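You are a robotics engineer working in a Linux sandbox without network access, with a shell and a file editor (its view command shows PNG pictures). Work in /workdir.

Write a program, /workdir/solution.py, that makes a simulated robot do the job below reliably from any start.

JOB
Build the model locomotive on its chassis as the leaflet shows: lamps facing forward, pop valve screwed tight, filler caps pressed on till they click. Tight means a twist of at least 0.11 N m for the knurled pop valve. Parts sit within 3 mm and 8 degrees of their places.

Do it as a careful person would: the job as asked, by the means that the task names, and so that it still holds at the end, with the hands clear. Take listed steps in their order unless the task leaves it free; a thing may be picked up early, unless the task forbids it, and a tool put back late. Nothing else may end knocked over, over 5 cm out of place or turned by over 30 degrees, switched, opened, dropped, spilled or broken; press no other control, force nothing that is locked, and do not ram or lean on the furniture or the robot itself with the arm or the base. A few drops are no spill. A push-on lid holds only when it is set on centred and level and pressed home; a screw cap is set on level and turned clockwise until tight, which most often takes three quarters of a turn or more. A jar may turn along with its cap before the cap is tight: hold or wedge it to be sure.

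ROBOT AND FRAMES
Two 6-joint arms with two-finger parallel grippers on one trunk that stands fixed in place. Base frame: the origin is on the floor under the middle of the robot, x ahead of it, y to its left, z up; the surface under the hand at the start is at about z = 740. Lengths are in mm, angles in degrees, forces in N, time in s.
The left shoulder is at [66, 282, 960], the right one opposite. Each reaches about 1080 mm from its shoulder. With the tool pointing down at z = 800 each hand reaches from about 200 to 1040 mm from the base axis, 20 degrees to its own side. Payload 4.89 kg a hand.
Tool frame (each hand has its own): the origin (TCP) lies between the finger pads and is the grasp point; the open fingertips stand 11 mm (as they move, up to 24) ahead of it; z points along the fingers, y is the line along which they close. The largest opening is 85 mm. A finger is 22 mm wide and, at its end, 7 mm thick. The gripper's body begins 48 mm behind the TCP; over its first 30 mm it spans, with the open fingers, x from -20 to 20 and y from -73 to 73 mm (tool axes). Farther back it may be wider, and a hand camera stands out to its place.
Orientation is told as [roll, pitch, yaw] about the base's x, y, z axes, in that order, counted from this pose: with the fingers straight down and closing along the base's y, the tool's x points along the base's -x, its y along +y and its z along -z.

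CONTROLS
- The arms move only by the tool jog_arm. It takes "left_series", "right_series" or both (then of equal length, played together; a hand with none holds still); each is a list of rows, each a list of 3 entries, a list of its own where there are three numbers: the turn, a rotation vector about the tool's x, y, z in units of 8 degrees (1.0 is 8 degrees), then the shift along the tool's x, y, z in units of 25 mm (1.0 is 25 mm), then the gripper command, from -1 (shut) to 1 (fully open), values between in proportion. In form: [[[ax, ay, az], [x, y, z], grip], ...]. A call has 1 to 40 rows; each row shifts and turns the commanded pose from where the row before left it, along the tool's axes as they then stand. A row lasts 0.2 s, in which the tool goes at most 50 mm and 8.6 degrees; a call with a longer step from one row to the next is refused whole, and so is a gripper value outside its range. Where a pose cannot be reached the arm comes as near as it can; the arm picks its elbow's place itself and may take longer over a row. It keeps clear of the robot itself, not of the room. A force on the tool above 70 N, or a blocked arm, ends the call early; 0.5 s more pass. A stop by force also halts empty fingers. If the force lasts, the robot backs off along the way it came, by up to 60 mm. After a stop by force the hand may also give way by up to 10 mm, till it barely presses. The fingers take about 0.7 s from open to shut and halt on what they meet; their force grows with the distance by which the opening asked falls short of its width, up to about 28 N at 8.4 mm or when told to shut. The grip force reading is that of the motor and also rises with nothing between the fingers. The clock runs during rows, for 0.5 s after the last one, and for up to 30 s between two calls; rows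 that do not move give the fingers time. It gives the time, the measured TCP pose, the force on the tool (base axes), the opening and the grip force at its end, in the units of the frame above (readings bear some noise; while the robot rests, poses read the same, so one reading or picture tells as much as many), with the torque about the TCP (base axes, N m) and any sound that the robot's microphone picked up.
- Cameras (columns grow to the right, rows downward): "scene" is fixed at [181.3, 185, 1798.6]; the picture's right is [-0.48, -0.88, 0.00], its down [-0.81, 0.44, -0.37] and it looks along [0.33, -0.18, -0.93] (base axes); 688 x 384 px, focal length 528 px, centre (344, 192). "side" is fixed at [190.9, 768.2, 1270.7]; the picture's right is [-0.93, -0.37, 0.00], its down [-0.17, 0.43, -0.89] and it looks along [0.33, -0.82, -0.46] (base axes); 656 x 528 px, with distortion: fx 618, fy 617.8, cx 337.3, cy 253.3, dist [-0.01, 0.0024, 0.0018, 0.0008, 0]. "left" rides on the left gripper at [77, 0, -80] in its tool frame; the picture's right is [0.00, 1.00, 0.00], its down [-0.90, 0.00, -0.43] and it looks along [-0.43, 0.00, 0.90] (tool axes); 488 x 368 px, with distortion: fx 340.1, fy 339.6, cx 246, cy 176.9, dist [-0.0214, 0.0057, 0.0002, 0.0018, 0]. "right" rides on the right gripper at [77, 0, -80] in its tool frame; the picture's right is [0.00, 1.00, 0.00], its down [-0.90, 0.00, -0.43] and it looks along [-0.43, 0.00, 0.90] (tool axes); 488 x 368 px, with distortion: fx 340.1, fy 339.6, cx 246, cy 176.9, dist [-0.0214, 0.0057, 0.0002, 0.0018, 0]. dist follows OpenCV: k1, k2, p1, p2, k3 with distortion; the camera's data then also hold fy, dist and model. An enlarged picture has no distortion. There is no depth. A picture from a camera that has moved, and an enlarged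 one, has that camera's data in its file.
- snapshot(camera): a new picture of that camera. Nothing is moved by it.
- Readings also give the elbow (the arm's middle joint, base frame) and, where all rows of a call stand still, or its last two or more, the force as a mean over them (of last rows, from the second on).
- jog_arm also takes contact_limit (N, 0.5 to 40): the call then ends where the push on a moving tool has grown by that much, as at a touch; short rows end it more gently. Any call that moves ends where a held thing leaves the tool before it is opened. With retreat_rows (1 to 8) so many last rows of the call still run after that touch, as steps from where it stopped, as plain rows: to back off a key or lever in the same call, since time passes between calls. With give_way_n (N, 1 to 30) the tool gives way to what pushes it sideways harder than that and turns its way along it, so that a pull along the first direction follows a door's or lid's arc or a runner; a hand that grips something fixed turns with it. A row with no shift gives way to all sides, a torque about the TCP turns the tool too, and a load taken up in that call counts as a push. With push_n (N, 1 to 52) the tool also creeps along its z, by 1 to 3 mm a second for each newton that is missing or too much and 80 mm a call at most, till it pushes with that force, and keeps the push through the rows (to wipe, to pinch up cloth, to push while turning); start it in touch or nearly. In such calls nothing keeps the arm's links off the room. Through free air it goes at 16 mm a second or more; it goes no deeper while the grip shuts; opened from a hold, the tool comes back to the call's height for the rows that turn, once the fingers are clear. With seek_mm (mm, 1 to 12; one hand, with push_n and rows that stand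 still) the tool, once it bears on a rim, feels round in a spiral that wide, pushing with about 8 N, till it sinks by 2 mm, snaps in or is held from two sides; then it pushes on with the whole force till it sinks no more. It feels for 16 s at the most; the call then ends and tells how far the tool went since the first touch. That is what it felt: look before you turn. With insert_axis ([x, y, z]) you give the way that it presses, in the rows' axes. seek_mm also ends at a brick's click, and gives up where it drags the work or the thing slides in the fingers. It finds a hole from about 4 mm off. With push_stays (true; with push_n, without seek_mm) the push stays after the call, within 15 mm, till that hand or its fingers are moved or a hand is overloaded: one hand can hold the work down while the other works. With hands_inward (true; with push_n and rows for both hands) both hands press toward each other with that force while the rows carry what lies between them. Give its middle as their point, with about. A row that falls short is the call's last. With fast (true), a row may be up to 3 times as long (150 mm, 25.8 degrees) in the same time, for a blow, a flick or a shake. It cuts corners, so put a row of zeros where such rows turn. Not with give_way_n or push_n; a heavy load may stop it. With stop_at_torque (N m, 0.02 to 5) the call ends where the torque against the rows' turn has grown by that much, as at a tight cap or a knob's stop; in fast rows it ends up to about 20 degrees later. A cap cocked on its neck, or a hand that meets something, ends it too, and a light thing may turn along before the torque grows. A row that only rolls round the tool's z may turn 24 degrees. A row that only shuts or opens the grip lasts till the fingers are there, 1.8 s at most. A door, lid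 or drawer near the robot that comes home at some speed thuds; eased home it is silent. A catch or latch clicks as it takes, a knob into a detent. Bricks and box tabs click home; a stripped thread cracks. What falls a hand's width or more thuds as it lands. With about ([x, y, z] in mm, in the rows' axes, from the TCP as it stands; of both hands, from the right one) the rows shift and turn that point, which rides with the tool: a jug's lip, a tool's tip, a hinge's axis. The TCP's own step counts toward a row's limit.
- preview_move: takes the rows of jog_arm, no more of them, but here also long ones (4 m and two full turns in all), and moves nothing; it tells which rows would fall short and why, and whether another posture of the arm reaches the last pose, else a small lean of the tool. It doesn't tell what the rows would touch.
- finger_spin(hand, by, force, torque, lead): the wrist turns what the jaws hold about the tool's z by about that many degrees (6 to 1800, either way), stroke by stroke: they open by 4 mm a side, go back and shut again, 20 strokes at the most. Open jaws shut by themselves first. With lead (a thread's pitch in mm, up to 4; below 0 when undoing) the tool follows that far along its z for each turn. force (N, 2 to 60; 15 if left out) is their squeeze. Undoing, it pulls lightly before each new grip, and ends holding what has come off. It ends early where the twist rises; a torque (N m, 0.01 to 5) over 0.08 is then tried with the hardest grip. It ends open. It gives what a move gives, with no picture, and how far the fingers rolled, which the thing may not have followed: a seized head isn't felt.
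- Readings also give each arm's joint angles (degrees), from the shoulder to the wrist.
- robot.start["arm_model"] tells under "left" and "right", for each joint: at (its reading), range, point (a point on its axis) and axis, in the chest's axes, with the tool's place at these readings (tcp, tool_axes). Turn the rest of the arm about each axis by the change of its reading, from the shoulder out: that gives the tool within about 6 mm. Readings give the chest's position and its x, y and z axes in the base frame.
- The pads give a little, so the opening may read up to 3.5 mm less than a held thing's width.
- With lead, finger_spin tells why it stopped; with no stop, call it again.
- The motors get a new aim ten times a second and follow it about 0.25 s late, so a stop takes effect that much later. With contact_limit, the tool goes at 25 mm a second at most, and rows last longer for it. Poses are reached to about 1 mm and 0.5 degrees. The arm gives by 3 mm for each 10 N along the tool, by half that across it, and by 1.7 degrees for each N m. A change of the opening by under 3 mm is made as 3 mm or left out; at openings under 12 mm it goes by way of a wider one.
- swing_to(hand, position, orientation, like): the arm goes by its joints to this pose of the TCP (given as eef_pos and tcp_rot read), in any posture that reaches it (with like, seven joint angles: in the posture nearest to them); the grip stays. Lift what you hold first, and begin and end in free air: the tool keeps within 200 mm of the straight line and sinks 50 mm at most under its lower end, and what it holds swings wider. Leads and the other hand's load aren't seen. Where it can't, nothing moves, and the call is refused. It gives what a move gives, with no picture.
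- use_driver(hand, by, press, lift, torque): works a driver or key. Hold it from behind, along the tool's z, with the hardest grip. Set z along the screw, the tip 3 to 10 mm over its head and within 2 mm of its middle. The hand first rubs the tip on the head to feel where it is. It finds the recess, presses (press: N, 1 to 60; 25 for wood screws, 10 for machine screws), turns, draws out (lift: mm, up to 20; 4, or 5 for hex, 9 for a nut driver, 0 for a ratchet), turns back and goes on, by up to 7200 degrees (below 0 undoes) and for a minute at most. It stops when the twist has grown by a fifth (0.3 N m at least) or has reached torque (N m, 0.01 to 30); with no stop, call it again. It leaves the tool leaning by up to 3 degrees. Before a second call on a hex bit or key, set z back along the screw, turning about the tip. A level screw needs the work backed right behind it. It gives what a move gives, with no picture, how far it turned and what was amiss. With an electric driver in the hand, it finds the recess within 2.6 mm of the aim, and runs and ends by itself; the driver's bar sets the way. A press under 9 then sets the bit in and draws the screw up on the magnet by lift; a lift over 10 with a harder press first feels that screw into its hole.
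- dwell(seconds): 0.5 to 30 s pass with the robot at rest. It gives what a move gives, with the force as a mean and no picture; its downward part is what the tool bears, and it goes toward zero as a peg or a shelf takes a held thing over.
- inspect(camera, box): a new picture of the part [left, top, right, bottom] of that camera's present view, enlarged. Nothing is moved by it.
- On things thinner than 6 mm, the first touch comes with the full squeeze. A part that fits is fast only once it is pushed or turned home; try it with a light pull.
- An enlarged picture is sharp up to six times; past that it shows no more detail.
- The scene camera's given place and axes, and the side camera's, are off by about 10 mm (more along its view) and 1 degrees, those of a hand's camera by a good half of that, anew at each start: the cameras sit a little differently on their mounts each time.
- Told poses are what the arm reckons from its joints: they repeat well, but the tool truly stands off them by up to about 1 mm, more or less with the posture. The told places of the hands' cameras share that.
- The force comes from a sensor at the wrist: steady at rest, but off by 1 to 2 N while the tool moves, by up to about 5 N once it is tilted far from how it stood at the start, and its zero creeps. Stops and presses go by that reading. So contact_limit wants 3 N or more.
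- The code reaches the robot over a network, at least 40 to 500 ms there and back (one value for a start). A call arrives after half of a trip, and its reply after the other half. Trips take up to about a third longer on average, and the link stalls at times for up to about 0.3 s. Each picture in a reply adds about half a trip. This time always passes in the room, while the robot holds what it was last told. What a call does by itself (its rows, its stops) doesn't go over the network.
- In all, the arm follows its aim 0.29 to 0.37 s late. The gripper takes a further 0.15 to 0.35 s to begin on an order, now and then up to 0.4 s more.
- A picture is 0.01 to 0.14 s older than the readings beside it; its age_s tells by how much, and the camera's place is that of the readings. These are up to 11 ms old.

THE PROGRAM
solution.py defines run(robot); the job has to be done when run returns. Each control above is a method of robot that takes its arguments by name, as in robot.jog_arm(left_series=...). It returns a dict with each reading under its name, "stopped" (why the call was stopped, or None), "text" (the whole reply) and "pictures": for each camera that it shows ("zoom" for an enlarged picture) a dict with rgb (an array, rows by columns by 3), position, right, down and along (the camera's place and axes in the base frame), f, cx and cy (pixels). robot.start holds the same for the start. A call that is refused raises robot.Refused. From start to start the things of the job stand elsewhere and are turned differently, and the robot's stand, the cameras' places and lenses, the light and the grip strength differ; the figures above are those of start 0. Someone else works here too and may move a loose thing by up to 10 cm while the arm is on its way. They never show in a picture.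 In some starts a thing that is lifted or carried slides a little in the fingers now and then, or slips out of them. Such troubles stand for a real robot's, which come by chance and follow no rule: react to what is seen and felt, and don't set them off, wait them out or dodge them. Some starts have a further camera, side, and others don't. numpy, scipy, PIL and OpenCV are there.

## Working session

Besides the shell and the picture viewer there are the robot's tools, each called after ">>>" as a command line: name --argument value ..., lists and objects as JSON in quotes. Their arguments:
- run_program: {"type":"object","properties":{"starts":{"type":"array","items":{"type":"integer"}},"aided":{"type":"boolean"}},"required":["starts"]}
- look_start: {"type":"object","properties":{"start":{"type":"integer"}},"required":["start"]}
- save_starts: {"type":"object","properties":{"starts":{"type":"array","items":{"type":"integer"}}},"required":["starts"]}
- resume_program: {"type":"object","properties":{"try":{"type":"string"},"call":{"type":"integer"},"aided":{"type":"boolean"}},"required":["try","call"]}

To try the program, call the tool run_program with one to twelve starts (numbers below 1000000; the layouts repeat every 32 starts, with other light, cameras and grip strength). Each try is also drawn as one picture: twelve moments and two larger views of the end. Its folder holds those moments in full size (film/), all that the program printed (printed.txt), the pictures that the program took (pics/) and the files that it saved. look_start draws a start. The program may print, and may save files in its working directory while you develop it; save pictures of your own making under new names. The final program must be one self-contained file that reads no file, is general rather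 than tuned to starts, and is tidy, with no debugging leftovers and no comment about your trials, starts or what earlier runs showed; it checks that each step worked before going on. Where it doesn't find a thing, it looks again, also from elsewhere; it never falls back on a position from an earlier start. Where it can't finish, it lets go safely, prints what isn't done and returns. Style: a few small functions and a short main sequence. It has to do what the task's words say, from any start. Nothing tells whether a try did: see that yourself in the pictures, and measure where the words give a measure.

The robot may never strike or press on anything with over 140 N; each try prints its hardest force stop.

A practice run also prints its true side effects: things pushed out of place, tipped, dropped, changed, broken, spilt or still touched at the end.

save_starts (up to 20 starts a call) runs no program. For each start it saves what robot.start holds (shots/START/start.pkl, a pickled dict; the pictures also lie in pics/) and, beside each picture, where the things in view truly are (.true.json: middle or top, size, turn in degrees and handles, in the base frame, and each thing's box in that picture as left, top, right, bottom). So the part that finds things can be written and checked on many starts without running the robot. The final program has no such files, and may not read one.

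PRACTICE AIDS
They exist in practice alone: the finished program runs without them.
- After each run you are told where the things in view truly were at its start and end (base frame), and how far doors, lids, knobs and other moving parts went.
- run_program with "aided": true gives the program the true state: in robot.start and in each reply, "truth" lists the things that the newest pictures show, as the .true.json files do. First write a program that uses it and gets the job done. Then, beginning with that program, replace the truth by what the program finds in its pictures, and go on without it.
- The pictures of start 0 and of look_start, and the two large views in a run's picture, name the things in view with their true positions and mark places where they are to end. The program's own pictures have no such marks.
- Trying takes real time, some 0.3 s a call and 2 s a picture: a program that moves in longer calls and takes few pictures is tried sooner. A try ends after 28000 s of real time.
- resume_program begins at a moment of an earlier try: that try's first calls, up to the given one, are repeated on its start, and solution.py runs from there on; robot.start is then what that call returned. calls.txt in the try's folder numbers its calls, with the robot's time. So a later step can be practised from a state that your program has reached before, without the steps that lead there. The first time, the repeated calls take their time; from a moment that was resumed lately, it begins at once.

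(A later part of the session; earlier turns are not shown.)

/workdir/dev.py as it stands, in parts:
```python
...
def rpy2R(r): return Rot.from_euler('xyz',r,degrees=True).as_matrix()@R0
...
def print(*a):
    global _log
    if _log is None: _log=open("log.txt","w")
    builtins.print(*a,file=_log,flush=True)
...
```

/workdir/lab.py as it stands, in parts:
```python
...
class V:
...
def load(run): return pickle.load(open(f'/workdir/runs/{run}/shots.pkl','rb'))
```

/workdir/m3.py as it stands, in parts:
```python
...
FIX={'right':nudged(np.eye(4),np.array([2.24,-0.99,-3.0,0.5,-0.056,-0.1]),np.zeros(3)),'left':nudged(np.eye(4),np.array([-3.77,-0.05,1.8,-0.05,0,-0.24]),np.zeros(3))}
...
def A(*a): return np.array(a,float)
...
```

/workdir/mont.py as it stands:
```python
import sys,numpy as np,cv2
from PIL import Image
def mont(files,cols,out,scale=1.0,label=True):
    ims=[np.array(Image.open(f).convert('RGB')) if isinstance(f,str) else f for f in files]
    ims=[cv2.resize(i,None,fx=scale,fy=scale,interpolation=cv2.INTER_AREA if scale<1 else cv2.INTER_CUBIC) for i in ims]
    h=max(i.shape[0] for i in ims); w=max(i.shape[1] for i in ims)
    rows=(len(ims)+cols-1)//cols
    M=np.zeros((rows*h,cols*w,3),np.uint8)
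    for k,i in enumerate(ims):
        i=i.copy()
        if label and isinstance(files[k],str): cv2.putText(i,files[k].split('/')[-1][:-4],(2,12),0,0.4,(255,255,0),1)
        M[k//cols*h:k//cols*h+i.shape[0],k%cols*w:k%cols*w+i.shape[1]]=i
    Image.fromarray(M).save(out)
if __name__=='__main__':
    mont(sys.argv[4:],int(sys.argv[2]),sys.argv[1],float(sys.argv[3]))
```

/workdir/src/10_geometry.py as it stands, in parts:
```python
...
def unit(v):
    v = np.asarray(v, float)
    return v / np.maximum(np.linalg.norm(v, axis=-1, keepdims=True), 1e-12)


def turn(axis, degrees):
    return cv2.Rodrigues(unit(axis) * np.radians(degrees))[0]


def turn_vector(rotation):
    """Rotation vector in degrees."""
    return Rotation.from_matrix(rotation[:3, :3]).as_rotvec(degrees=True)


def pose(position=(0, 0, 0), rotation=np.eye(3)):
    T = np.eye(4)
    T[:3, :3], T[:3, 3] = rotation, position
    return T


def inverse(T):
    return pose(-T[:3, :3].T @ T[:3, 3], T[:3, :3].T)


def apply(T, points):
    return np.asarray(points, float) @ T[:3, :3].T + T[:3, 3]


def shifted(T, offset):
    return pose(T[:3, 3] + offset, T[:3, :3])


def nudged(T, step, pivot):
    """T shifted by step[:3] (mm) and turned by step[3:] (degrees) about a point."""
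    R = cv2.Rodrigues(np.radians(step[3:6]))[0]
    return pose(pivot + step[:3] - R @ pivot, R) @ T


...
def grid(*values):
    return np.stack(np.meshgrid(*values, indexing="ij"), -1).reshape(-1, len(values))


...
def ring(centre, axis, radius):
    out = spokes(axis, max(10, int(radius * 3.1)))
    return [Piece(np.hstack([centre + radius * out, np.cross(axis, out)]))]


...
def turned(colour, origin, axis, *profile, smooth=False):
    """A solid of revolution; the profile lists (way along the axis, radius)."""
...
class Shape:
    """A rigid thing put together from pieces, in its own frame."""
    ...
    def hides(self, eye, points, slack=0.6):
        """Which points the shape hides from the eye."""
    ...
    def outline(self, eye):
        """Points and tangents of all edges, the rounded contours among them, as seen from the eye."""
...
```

View /workdir/v/a.png

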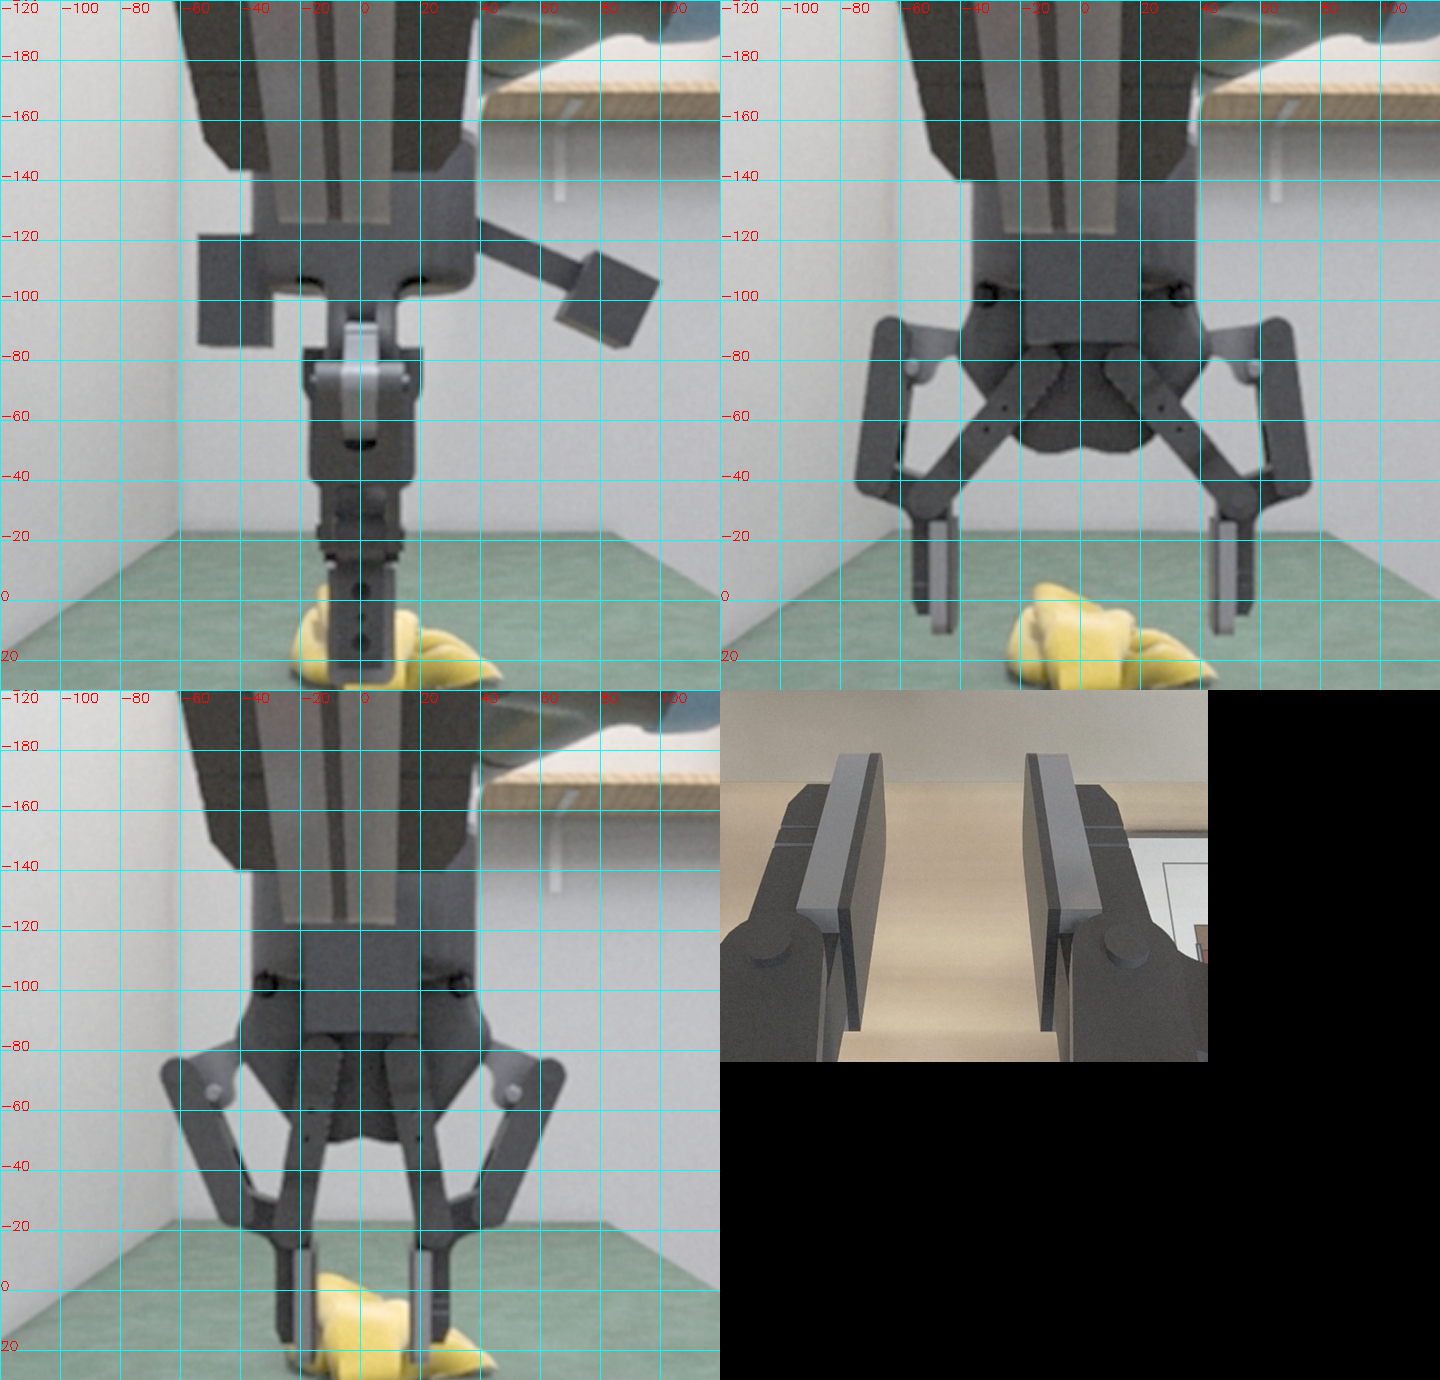

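```bash
cd /workdir; python3 -c "
import pickle
from mont import mont
mont([pickle.load(open(f'shots/{s}/start.pkl','rb'))['pictures']['side']['rgb'] for s in (1,2,3,7,11,14)],3,'v/a.png',0.75)
for s in (1,2,3,7,11,14): print(pickle.load(open(f'shots/{s}/start.pkl','rb'))['pictures']['side']['position'])"
```

```text
[1022.6 -845.9 1228.6]
[1032.7 -909.  1081.2]
[ 132.5  765.3 1145.4]
[ -64.5  216.3 1267.5]
[ 277.9  861.3 1304.4]
[ 155.1 -889.3 1282.2]
```

View /workdir/v/a.png

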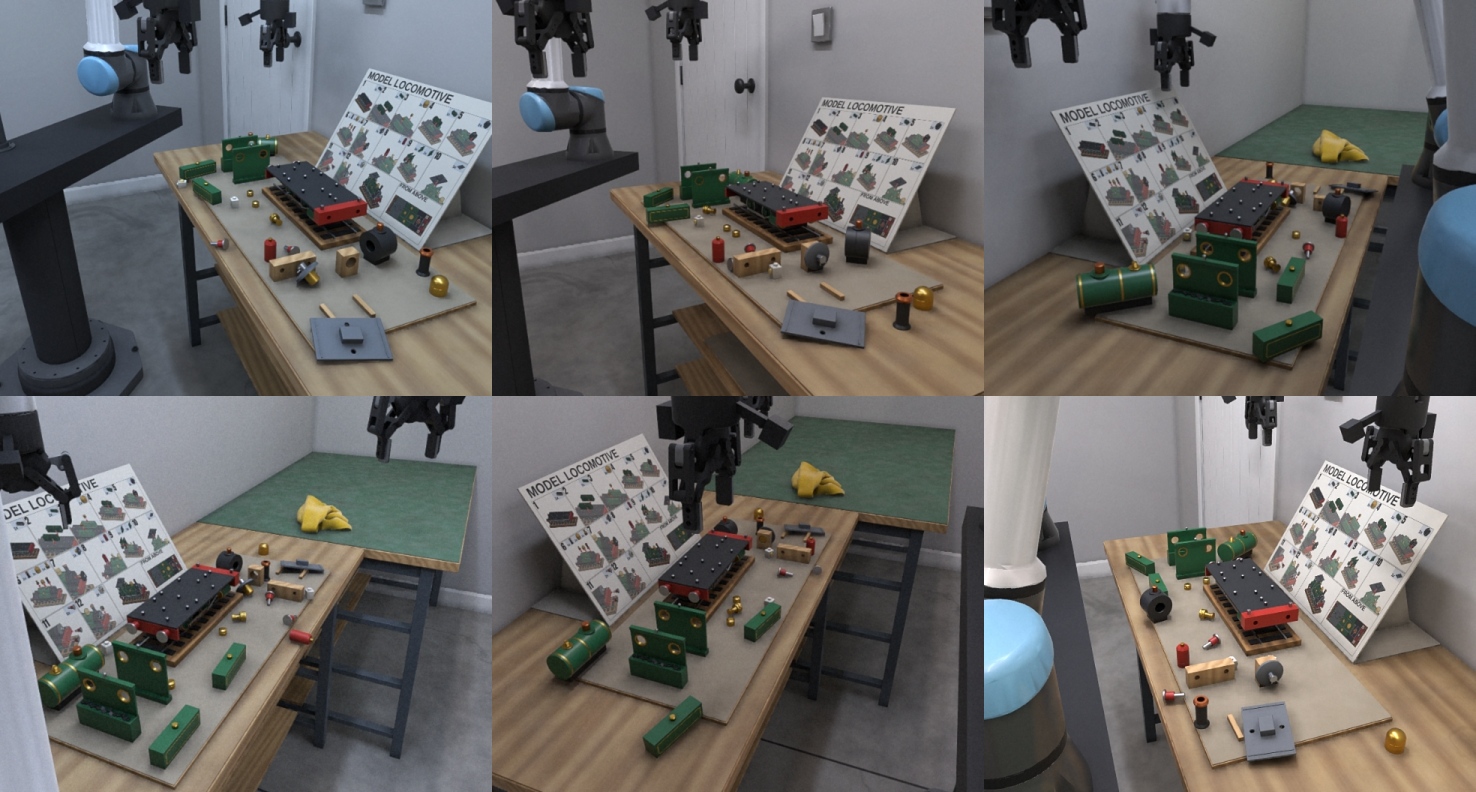

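```bash
cd /workdir; export OMP_NUM_THREADS=1 OPENBLAS_NUM_THREADS=1; cat > m5.py <<'EOF'
from m3 import *
import json
DELTA={'right':A(-.47,1.8,.7),'left':A(-1.29,.07,.26)}
C=pose([480,-30,821],turn(Z,-90))
def view(p):
    v=V(p,FIX[p['cam']]); v.T=inverse(C)@shifted(v.T,-DELTA[p['cam']]); return v
def rayv(v,u,w):
    q=np.array([[[u,w]]],float)
    if 'dist' in v.p: q=cv2.undistortPoints(q,np.array([[v.f,0,v.c[0]],[0,v.p['fy'],v.c[1]],[0,0,1]]),v.p['dist'])[0,0]
    else: q=(q[0,0]-v.c)/v.f
    return unit(v.T[:3,:3]@np.r_[q,1])
def onz(v,u,w,z): d=rayv(v,u,w); return (v.T[:3,3]+d*(z-v.T[2,3])/d[2]).round(1)
def tri(*obs):
    M=[np.eye(3)-np.outer(d,d) for d in [rayv(*o) for o in obs]]
    return np.linalg.solve(sum(M),sum(m@o[0].T[:3,3] for m,o in zip(M,obs))).round(1)
if __name__=='__main__':
    a=[view(p) for p in load('004_start14')]; b=[view(p) for p in load('005_start14')]; c=[view(p) for p in load('006_start14')]
    print('mat',onz(a[0],175,132,-72),onz(a[1],180,280,-72),onz(a[6],306,127,-72),onz(a[7],298,278,-72))
    print('table',onz(a[0],100,88,-81),'leaflet',onz(a[1],333,299,-79),onz(a[5],352,300,-79))
    print('doorblock',tri((b[0],353,278),(b[1],737-488,335)),tri((b[0],353,115),(b[1],855-488,279)),onz(b[0],241,115,-28))
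    print('bufblock',tri((b[24],46,172),(b[25],630-488,195)),tri((b[24],170,172),(b[25],718-488,259)), tri((a[0],368,150),(a[2],1104-976,150)),tri((a[0],406,150),(a[2],1137-976,150)))
    print('strip',tri((b[3],373,467-372),(b[4],892-488,576-372)),tri((b[3],373,448-372),(b[4],906-488,568-372)),onz(b[3],234,448-372,-64),onz(b[3],373,448-372,-64))
    print('plinth',tri((c[2],516-488,75),(c[12],1045-976,420-372)),onz(c[2],969-488,77,-62),onz(c[12],1410-976,400-372,-62),onz(c[12],1140-976,443-372,-55))
    d=pickle.load(open('shots/14/start.pkl','rb'))['pictures']; sc,sd=V(d['scene']),V(d['side'])
    for v in(sc,sd): v.T=inverse(C)@v.T
    print('leaf top',tri((sc,236,10),(sd,(1324-984)/.75,(461-396)/.75)),tri((sc,254,141),(sd,(1247-984)/.75,(570-396)/.75)),tri((sc,446,141),(sd,(1353-984)/.75,(663-396)/.75)))
    print('table',onz(sc,112,66,-81),onz(sc,70,300,-81),onz(sc,591,66,-81),onz(sc,634,300,-81))
    print('bar',tri((sc,300,347),(sd,(1085-984)/.75,(520-396)/.75)))
    for s in range(16):
        t=[t for t in json.load(open(f'shots/{s}/pics/000_scene.true.json'))['things']]
        f=[x for x in t if x['name']=='cab front'][0]; T=pose(f['centre'],turn(Z,f['yaw']))@pose([222,47,24])
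        P=apply(inverse(T),[x['centre'] for x in t]); print(s,T[:3,3].round(),P.min(0).round(),P.max(0).round())
EOF
python3 m5.py
```

```text
mat [ 360.7 -190.9  -72. ] [359.1  97.4 -72. ] [-356.9 -191.1  -72. ] [-355.9   98.1  -72. ]
table [ 428.2 -229.5  -81. ] leaflet [212.1 120.5 -79. ] [-208.4  122.9  -79. ]
doorblock [205.5 -34.7 -28.5] [205.7 -66.4 -28.3] [227.5 -66.4 -28. ]
bufblock [192.4 -97.7 -40.5] [172.9 -97.7 -40. ] [ 197.6 -176.9  -54.7] [ 168.5 -177.4  -49.2]
strip [ 281.3 -134.1  -64.4] [ 281.6 -140.8  -64.5] [ 333.1 -141.   -64. ] [ 281.6 -140.8  -64. ]
plinth [ 149.   18. -101.] [-140.9  -54.8  -62. ] [138.5 -56.3 -62. ] [134.4  23.7 -55. ]
leaf top [-202.9  279.4  186.8] [-203.   105.6  -59.5] [221.6 128.  -67.6]
table [-549.6  321.3  -81. ] [-559.6 -220.3  -81. ] [575.4 327.1 -81. ] [ 588.3 -214.4  -81. ]
bar [ -69.2 -297.5  152.6]
0 [580. -80. 821.] [-427. -228.  -70.] [392.  80. -24.]
1 [785.  35. 821.] [-393. -222.  -74.] [362.  72. -24.]
2 [785.  35. 821.] [-307. -179.  -66.] [415.  63. -24.]
3 [430. -80. 821.] [-322. -179.  -66.] [394.  92. -24.]
4 [580. -30. 821.] [-416. -223.  -70.] [391. 126. -24.]
5 [630. -80. 821.] [-402. -181.  -67.] [423. 187. -24.]
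6 [580. -80. 821.] [-380. -209.  -73.] [401.  81. -24.]
7 [785.  35. 821.] [-307. -227.  -70.] [409.  83. -24.]
8 [580. -30. 821.] [-307. -197.  -68.] [401. 112. -24.]
9 [630. -80. 821.] [-424. -189.  -66.] [404.  73. -24.]
10 [580. -80. 821.] [-420. -178.  -66.] [408. 108. -24.]
11 [680.  20. 821.] [-400. -199.  -74.] [406.  94. -24.]
12 [785.  35. 821.] [-356. -213.  -73.] [387.  90. -24.]
13 [680.  70. 821.] [-400. -215.  -72.] [410. 140. -24.]
14 [480. -30. 821.] [-307. -204.  -69.] [410.  81. -24.]
15 [630. -30. 821.] [-316. -226.  -75.] [408. 126. -24.]
```

```bash
cd /workdir
cat > src/20_things.py <<'EOF'
# ---------------------------------------------------------------- the kit
# The locomotive's frame: origin on the deck between the side tanks, x forward, z up.

GREEN, RED, BRASS, COPPER, WHITE, BLACK, SLATE, STEEL, WOOD, MAT = range(10)
O = np.zeros(3)
MAT_TOP, TABLE_TOP = -72.0, -81.0
MAT_SPANS = (-358, 358), (-191, 98)
TABLE_SPANS = (-560, 580), (-230, 325)


def at(x=0.0, y=0.0, z=0.0):
    return np.array([x, y, z], float)


def stub(colour, origin, foot, top, radius):
    return turned(colour, origin, Z, (foot, radius), (top - 1, radius), (top, radius - 1))


def chassis_pieces():
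    pegs = [(91, 0), (71, 0), (42, 0), (-32, 0), (-83, 0)]
    pegs += [(x, side * y) for side in (-1, 1) for x, y in ((32, 39), (-32, 39), (-60, 36), (-111, 26))]
    pieces = box(BLACK, (-123.9, 102), (-52.9, 52.9), (-3.5, 0)) + box(RED, (102, 121.9), (-52.9, 52.9), (-25.7, 0))
    for x, y in pegs:
        pieces += turned(STEEL, at(x, y), Z, (0, 2.5), (7, 2.5))
    for side in (-1, 1):
        pieces += box(STEEL, (108.3, 113.7), (side * 41 - 2.7, side * 41 + 2.7), (0, 8.8))
        pieces += ring(at(122, side * 32, -13.6), X, 4.1)
    return pieces


def tank_pieces():
    return box(GREEN, (-47.8, 47.8), (-11.8, 11.8), (0, 29.8)) + stub(BRASS, O, 29.8, 36, 4.5)


def boiler_pieces():
    ends = [-54.8, -51.5, -48.5, -6.5, -3.5, 48.5, 51.5, 54.8]
    pieces = box(BLACK, (-47.8, 47.8), (-12.4, 12.4), (0, 11.5))
    for k, (a, b) in enumerate(zip(ends, ends[1:])):
        pieces += turned(BRASS if k % 2 else GREEN, at(z=34), X, (a, 23.9), (b, 23.9))
    return (pieces + turned(GREEN, at(22), Z, (50, 13.8), (58.8, 13.8)) + stub(COPPER, at(22), 58.8, 72, 6.9)
            + turned(BRASS, at(-27), Z, (52, 8.8), (58.9, 8.8)) + stub(BRASS, at(-27), 58.9, 68, 4))


def smokebox_pieces():
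    return (turned(BLACK, at(z=34), X, (-19.8, 27), (-2, 27), (19.8, 27)) + ring(at(20, 0, 34), X, 10)
            + box(BLACK, (-17.9, 17.9), (-14.8, 14.8), (0, 8.8))
            + turned(BLACK, O, Z, (54, 11.7), (61.7, 11.7)) + stub(COPPER, O, 61.7, 74, 5.4))


def chimney_pieces():
    return (turned(BLACK, O, Z, (0, 12), (4.5, 9.1), (36, 8.5)) + ring(at(z=46), Z, 5.9)
            + turned(COPPER, O, Z, (36, 8.5), (41, 11.5), (46, 9.5)))


def dome_pieces():
    crown = [(17 + 14 * np.sin(a), 14 * np.cos(a)) for a in np.radians([0, 15, 30, 45, 60, 75, 88])]
    return turned(BRASS, O, Z, (0, 14), (14, 14)) + turned(BRASS, O, Z, (14, 14), *crown, smooth=True)


def valve_pieces():
    return (turned(BRASS, O, Z, (0, 9.9), (10.7, 9.9)) + ring(O, Z, 4.2) + ring(at(z=27.8), Z, 7.1)
            + turned(BRASS, O, Z, (10.7, 6.1), (14.6, 4.3), (22.2, 4.5), (27.8, 7.1), smooth=True))


def door_pieces():
    return (turned(BRASS, O, Z, (-20, 8.5), (-19, 9.5), (0, 9.5)) + turned(SLATE, O, Z, (0, 23.9), (4.1, 23.9))
            + turned(SLATE, O, Z, (4.1, 23.9), (7.2, 15), (8.6, 6.5), smooth=True)
            + turned(STEEL, O, Z, (8.6, 6.5), (18.7, 6.5)))


def gas_pieces():
    return turned(RED, O, Z, (0, 11), (9, 11), (36, 11), (39, 9)) + turned(BRASS, O, Z, (39, 3.5), (45, 3.5))


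def cab_pieces(depth, height, middle):
    pieces = (box(GREEN, (-depth, depth), (-48.9, 48.9), (0, height))
              + box(GREEN, (middle - 1.4, middle + 1.4), (-48.9, 48.9), (height, 84))
              + box(GREEN, (middle - 3.8, middle + 3.8), (-48.9, 48.9), (84, 89.8)) + stub(STEEL, at(middle), 89.8, 97, 2.5))
    for face, y, radius in grid([-1.5, 1.5], [-30.3, 30.3], [9.2, 11.1]):
        pieces += ring(at(middle + face, y, 66), X, radius)
    return pieces


def roof_pieces():
    pieces = box(SLATE, (-33.8, 33.8), (-52.2, 52.2), (0, 3.6)) + box(SLATE, (-10.6, 10.6), (-13.9, 13.9), (3.6, 16))
    for side in (-1, 1):
        pieces += ring(at(22 * side, 0, 3.7), Z, 3.7)
    return pieces


def buffer_pieces():
    return (turned(STEEL, O, Z, (-17.1, 3), (-16.1, 3.9), (0, 3.9)) + turned(RED, O, Z, (0, 6.9), (14, 6.9))
            + turned(STEEL, O, Z, (14, 10.9), (16.6, 10.9)))


def lamp_pieces():
    return (box(WHITE, (-7.9, 7.9), (-7.9, 7.9), (0, 19.9)) + turned(WHITE, O, Z, (19.9, 3.8), (24, 3.8))
            + turned(BRASS, at(z=11), X, (7.9, 5.9), (10, 5.9)))


def cap_pieces():
    return turned(BRASS, O, Z, (0, 8), (6, 8), (10.5, 8), (13, 5.1))


def bench_shapes():
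    """What stands fixed round the chassis, in the locomotive's frame."""
    blocks = [((205.5, 227.5), (-66.5, -34.5), (MAT_TOP, -28)), ((173, 193), (-177.5, -97.5), (MAT_TOP, -40)),
              ((281.5, 333.5), (-141, -134), (MAT_TOP, -64)), ((281.5, 333.5), (-87, -80), (MAT_TOP, -64)),
              ((-141, 141), (-57, 57), (MAT_TOP, -58))]
    gear = box(BLACK, (-124, 102), (-52, 52), (-58, -3.5)) + box(STEEL, (-141, -124), (-43, 43), (-25, -2))
    return [Shape(box(WOOD, *spans)) for spans in blocks] + [Shape(gear)]
EOF
cat > src/30_vision.py <<'EOF'
# ---------------------------------------------------------------- seeing

@dataclass
class Thing:
    shape: Shape
    pose: np.ndarray

    @property
    def centre(self):
        return apply(self.pose, self.shape.centre)


class View:
    """A picture without distortion, with its camera's pose and the things that ride on that camera."""

    def __init__(self, picture, camera, riders=()):
        self.rgb, self.f = picture["rgb"], picture["f"]
        self.middle = np.array([picture["cx"], picture["cy"]])
        self.size = np.array(self.rgb.shape[1::-1])
        self.camera, self.riders = camera, list(riders)
        self.tones = cv2.GaussianBlur(np.log(self.rgb.astype(np.float32) + 25), (0, 0), 0.8)

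    @property
    def eye(self):
        return self.camera[:3, 3]

    def project(self, points):
        local = (points - self.eye) @ self.camera[:3, :3]
        return self.middle + self.f * local[..., :2] / np.maximum(local[..., 2:], 1.0)

    def scale(self, points):
        """Pixels to the millimetre."""
        return self.f / np.maximum((points - self.eye) @ self.camera[:3, 2], 1.0)

    def shows(self, points, margin=3):
        pixels = self.project(points)
        return np.all((pixels > margin) & (pixels < self.size - 1 - margin), axis=-1)


def hidden(eye, points, things, slack=0.6):
    """Which points lie behind one of the things."""
    result = np.zeros(len(points), bool)
    rays = unit(points - eye)
    for thing in things:
        offset = thing.centre - eye
        near = ~result & (offset @ offset - np.maximum(rays @ offset, 0) ** 2 < thing.shape.radius ** 2)
        if near.any():
            back = inverse(thing.pose)
            result[near] = thing.shape.hides(apply(back, eye), apply(back, points[near]), slack)
    return result


def visible_edges(shape, T, view, others):
    edges = shape.outline(apply(inverse(T), view.eye))
    edges = edges[view.shows(apply(T, edges[:, :3]))]
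    return edges[~hidden(view.eye, apply(T, edges[:, :3]), [*view.riders, Thing(shape, T), *others])]


def trace_edges(view, T, edges, reach):
    """Looks across each edge for a step in the picture about `reach` mm off at most.

    Returns the pixels of the steps, the normals, the steps' trustworthiness and their distance in pixels."""
    points = apply(T, edges[:, :3])
    pixels = view.project(points)
    along = unit(view.project(points + 0.1 * edges[:, 3:] @ T[:3, :3].T) - pixels)
    normals = along[:, ::-1] * [-1, 1]
    spread = max(1.2, reach * np.median(view.scale(points)))
    ways = np.arange(-int(2 * spread) - 3, int(2 * spread) + 4)
    profile = 0
    for aside in (-1.5, 0, 1.5):
        where = (pixels[:, None] + ways[:, None] * normals[:, None] + aside * along[:, None]).astype(np.float32)
        profile += cv2.remap(view.tones, where[..., 0], where[..., 1], cv2.INTER_LINEAR,
                             borderMode=cv2.BORDER_REPLICATE) / 3
    slope = np.linalg.norm(profile[:, 2:] - profile[:, :-2], axis=2)
    before, here, after = slope[:, :-2], slope[:, 1:-1], slope[:, 2:]
    merit = (here >= before) * (here >= after) * here / (here + 0.25) * np.exp(-0.5 * (ways[2:-2] / spread) ** 2)
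    best = np.arange(len(edges)), merit.argmax(1)
    a, b, c = before[best], here[best], after[best]
    offsets = ways[2:-2][best[1]] + np.clip(0.5 * (a - c) / np.minimum(a - 2 * b + c, -1e-6), -1, 1)
    trust = np.clip((b - 0.04) / 0.15, 0, 1) * (merit[best] > 0)
    return pixels + offsets[:, None] * normals, normals, trust, offsets, spread


def fit_edges(shape, T, views, others=(), reaches=(2.0, 1.2, 0.7, 0.4, 0.3), prior=None):
    """Moves a pose until the shape's edges lie on those in the pictures.

    A prior is (pose, matrix): the matrix weighs the shift and turn away from that pose."""
    for reach in reaches:
        traced = []
        for view in views:
            edges = visible_edges(shape, T, view, others)
            if len(edges) > 5:
                traced.append((view, edges[:, :3], *trace_edges(view, T, edges, reach)))
        for _ in range(4):
            centre = apply(T, shape.centre)
            normal, pull = np.diag([0.3, 0.3, 0.3, 0.05, 0.05, 0.05]), np.zeros(6)
            for view, points, steps, normals, trust, _, spread in traced:
                points = apply(T, points)
                pixels = view.project(points)
                misses = np.sum((steps - pixels) * normals, 1)
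                slant = -np.sum(normals * (pixels - view.middle), 1) / view.f
                gain = np.c_[normals, slant] @ view.camera[:3, :3].T * view.scale(points)[:, None]
                jacobian = np.c_[gain, np.radians(np.cross(points - centre, gain))]
                weighted = jacobian.T * trust ** 2 / (1 + (2 * misses / spread) ** 2)
                normal, pull = normal + weighted @ jacobian, pull + weighted @ misses
            if prior is not None:
                anchor, weights = prior
                back = np.r_[apply(anchor, shape.centre) - centre, turn_vector(anchor @ inverse(T))]
                normal, pull = normal + weights.T @ weights, pull + weights.T @ weights @ back
            T = nudged(T, np.linalg.solve(normal, pull), centre)
    return T


def edge_support(shape, T, views, others=()):
    """The share of the shape's visible edges that the pictures bear out, and how many those are."""
    hits = [np.zeros(0)]
    for view in views:
        edges = visible_edges(shape, T, view, others)
        if len(edges) > 5:
            _, _, trust, offsets, spread = trace_edges(view, T, edges, 0.25)
            hits.append(np.sqrt(trust) * np.exp(-0.5 * (offsets / spread) ** 2))
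    hits = np.concatenate(hits)
    return hits.sum() / max(len(hits), 20), len(hits)
EOF
cat > src/40_kinematics.py <<'EOF'
# ---------------------------------------------------------------- the robot's body
# The left arm is the mirror image of the right one.

SHOULDER = at(60, -420, 960)
UPPER_ARM, FOREARM, SIDESTEP, WRIST, HAND = 425.0, 392.0, 134.0, 100.0, 242.0
JOINT_RANGE = np.array([[-120, 120], [-70, 108], [14, 156], [-40, 250], [22, 158], [-168, 168]])
MIRROR = {"right": np.ones(3), "left": np.array([1.0, -1.0, 1.0])}
CAMERA_MOUNT = pose(at(76.87, 0, -80.07), turn(Y, -25.455) @ turn(Z, 90))
OPEN = 85.0


def joints_for(side, tools):
    """Joint angles for a stack of tool poses, and by how many degrees they keep within their ranges."""
    x, z, position = (tools[..., :3, k] * MIRROR[side] for k in (0, 2, 3))
    wrist = position - HAND * z - SHOULDER
    span = np.maximum(np.hypot(wrist[..., 0], wrist[..., 1]), SIDESTEP)
    swing = np.arctan2(wrist[..., 1], wrist[..., 0]) - np.arcsin(SIDESTEP / span)
    ahead = np.stack([np.cos(swing), np.sin(swing), 0 * swing], -1)
    across = np.cross(Z, ahead)
    link = unit(np.cross(z, across))
    out, up = np.sum((wrist - WRIST * link) * ahead, -1), (wrist - WRIST * link)[..., 2]
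    elbow = np.arccos(np.clip((out ** 2 + up ** 2 - UPPER_ARM ** 2 - FOREARM ** 2) / (2 * UPPER_ARM * FOREARM), -1, 1))
    lift = np.arctan2(out, up) - np.arctan2(FOREARM * np.sin(elbow), UPPER_ARM + FOREARM * np.cos(elbow))
    pitch = np.arctan2(link[..., 2], np.sum(link * ahead, -1))
    bend = np.arccos(np.clip(np.sum(z * across, -1), -1, 1))
    roll = np.arctan2(-np.sum(x * np.cross(z, link), -1), -np.sum(x * link, -1))
    joints = np.degrees(np.stack([swing, lift, elbow, lift + elbow + pitch, bend, roll], -1))
    return joints, np.minimum(joints - JOINT_RANGE[:, 0], JOINT_RANGE[:, 1] - joints).min(-1)


def arm_at(side, joints):
    """The tool's pose at these joint angles, and balls (centre, radius) that fill the arm."""
    swing, lift, elbow, wrist, bend, roll = np.radians(joints)
    ahead = at(np.cos(swing), np.sin(swing))
    across = np.cross(Z, ahead)
    upper, fore, link = (np.sin(a) * ahead + np.cos(a) * Z
                         for a in (lift, lift + elbow, lift + elbow - wrist + np.pi / 2))
    z = np.sin(bend) * np.cross(across, link) + np.cos(bend) * across
    x = -np.cos(roll) * link - np.sin(roll) * np.cross(z, link)
    end = SHOULDER + UPPER_ARM * upper + FOREARM * fore
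    cuff = end + SIDESTEP * across + WRIST * link
    balls = [(SHOULDER + 138 * across + way * upper, 62) for way in np.linspace(0, UPPER_ARM, 8)]
    balls += [(end + 7 * across - way * fore, 50) for way in np.linspace(FOREARM, 0, 9)]
    balls += [(end - 15 * across, 48), (end + 70 * across, 45), (cuff - (WRIST + 15) * link, 48), (cuff - 55 * link, 45)]
    balls += [(cuff + way * z, 45) for way in (-20, 20, 60, 100)]
    x, z, position = (v * MIRROR[side] for v in (x, z, cuff + HAND * z))
    return (pose(position, np.c_[x, np.cross(z, x), z]),
            np.array([np.r_[centre * MIRROR[side], radius] for centre, radius in balls]))


def tip_reach(opening):
    """How far the fingertips stand ahead of the tool's origin."""
    return np.sqrt(57.15 ** 2 - (opening / 2 - 5.7) ** 2) - 33.0


def finger_boxes(opening):
    """Pads, their backs and the knuckles as spans along the tool's axes."""
    inner, tip = opening / 2, tip_reach(opening)
    one = [((-11, 11), (inner, inner + 7.5), (tip - 37.5, tip)),
           ((-8, 8), (inner + 7.5, inner + 14.5), (tip - 37.5, tip - 6.5)),
           ((-15, 15), (inner + 2, inner + 20), (tip - 43, tip - 37.5)),
           ((-19.5, 19.5), (inner, inner + 36), (tip - 60, tip - 43))]
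    return one + [(x, (-y[1], -y[0]), z) for x, y, z in one]


def hand_boxes(opening):
    elbows = max(69, opening / 2 + 36)
    return finger_boxes(opening) + [
        ((-19.5, 19.5), (-opening / 2 - 48, opening / 2 + 48) if opening < 42 else (-elbows, elbows), (-56, -50)),
        ((-20, 20), (-elbows, elbows), (-98, -56)), ((-38, 38), (-38, 38), (-160, -98)),
        ((-54, -29), (-19, 19), (-122, -84)), ((64, 90), (-16, 16), (-117, -84)), ((38, 100), (-16, 16), (-125, -100))]


@lru_cache(maxsize=None)
def finger_shape(opening):
    return Shape([piece for spans in finger_boxes(opening) for piece in box(BLACK, *spans)])


@lru_cache(maxsize=None)
def hand_balls(opening):
    """Points on the hand's surface, each with the extra room that it wants round it."""
    found = []
    for k, spans in enumerate(hand_boxes(opening)):
        step, extra = (3.0, 0.0) if k in (0, 1, 4, 5) else (8.0, 3.0)
        points = grid(*[np.linspace(a, b, int((b - a) / step) + 2) for a, b in spans])
        outer = np.any(np.isclose(points[:, :, None], np.array(spans)), axis=(1, 2))
        found.append(np.c_[points[outer], np.full(outer.sum(), extra)])
    return np.vstack(found)
EOF
cat > src/00_head.py <<'EOF'
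from dataclasses import dataclass, field
from functools import lru_cache

import cv2
import numpy as np
from scipy.optimize import least_squares
from scipy.spatial import ConvexHull, cKDTree
from scipy.spatial.transform import Rotation
EOF
cat > t1.py <<'EOF'
import glob,pickle,dev
for f in sorted(glob.glob('/workdir/src/[0-4]*.py')): exec(open(f).read())
S=pickle.load(open('runs/005_start14/shots.pkl','rb'))
E=[]
for p in S:
    h=p['cam']; T=pose(p['read'][h+'_eef_pos'],dev.rpy2R(p['read'][h+'_tcp_rot'])); J=np.delete(p['read'][h+'_joint angles'],2)
    j,m=joints_for(h,T); T2,b=arm_at(h,j); E.append(np.r_[j-J,np.abs(T2-T).max()])
    if len(E)==3: print((T@CAMERA_MOUNT)[:3,:3].T.round(3),p['right'],p['down'],p['along'])
print(np.abs(E).max(0).round(2), len(hand_balls(30)))
import m5
b=[m5.view(p) for p in S]
print('darts',m5.tri((b[1],202,121),(b[2],239,110)),m5.tri((b[1],157,143),(b[0],168,240),(b[2],267,120)))
d=pickle.load(open('shots/15/start.pkl','rb'))['pictures']; sc=m5.V(d['scene'])
print('bar',m5.onz(sc,760-688,1221-1152,797),m5.onz(sc,1266-688,1219-1152,797))
d=pickle.load(open('shots/6/start.pkl','rb'))['pictures']; sc=m5.V(d['scene']);sc.T=inverse(pose([580,-80,821],turn(Z,-90)))@sc.T
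print('strips',m5.onz(sc,500,1324-1152,-64),m5.onz(sc,507,1350-1152,-64))
EOF
python3 t1.py
```

```text
[[-0.864 -0.504  0.002]
 [-0.321  0.553  0.769]
 [-0.388  0.664 -0.639]] [-0.8645 -0.5025  0.0023] [-0.3194  0.553   0.7696] [-0.388   0.6645 -0.6386]
[0.09 0.12 0.09 0.14 0.09 0.12 0.  ] 3130
darts [235.8 -47.2 -62.5] [245.2 -44.1 -50.8]
bar [ 187.3 -555.   797. ] [181.5 558.3 797. ]
strips [288.6 -83.9 -64. ] [ 289.7 -144.7  -64. ]
```

```bash
cd /workdir; ls; ls src runs; wc -l src/*
```

```text
__pycache__
dev.py
lab.py
m2.py
m3.py
m4.py
m5.py
m_ch.py
mont.py
pics
runs
shots
solution.py
src
start0
t1.py
tri.py
v
runs:
002_start1
003_start14
004_start14
005_start14
006_start14
007_start14

src:
00_head.py
10_geometry.py
20_things.py
30_vision.py
40_kinematics.py
    8 src/00_head.py
  185 src/10_geometry.py
  111 src/20_things.py
  123 src/30_vision.py
   88 src/40_kinematics.py
  515 total
```

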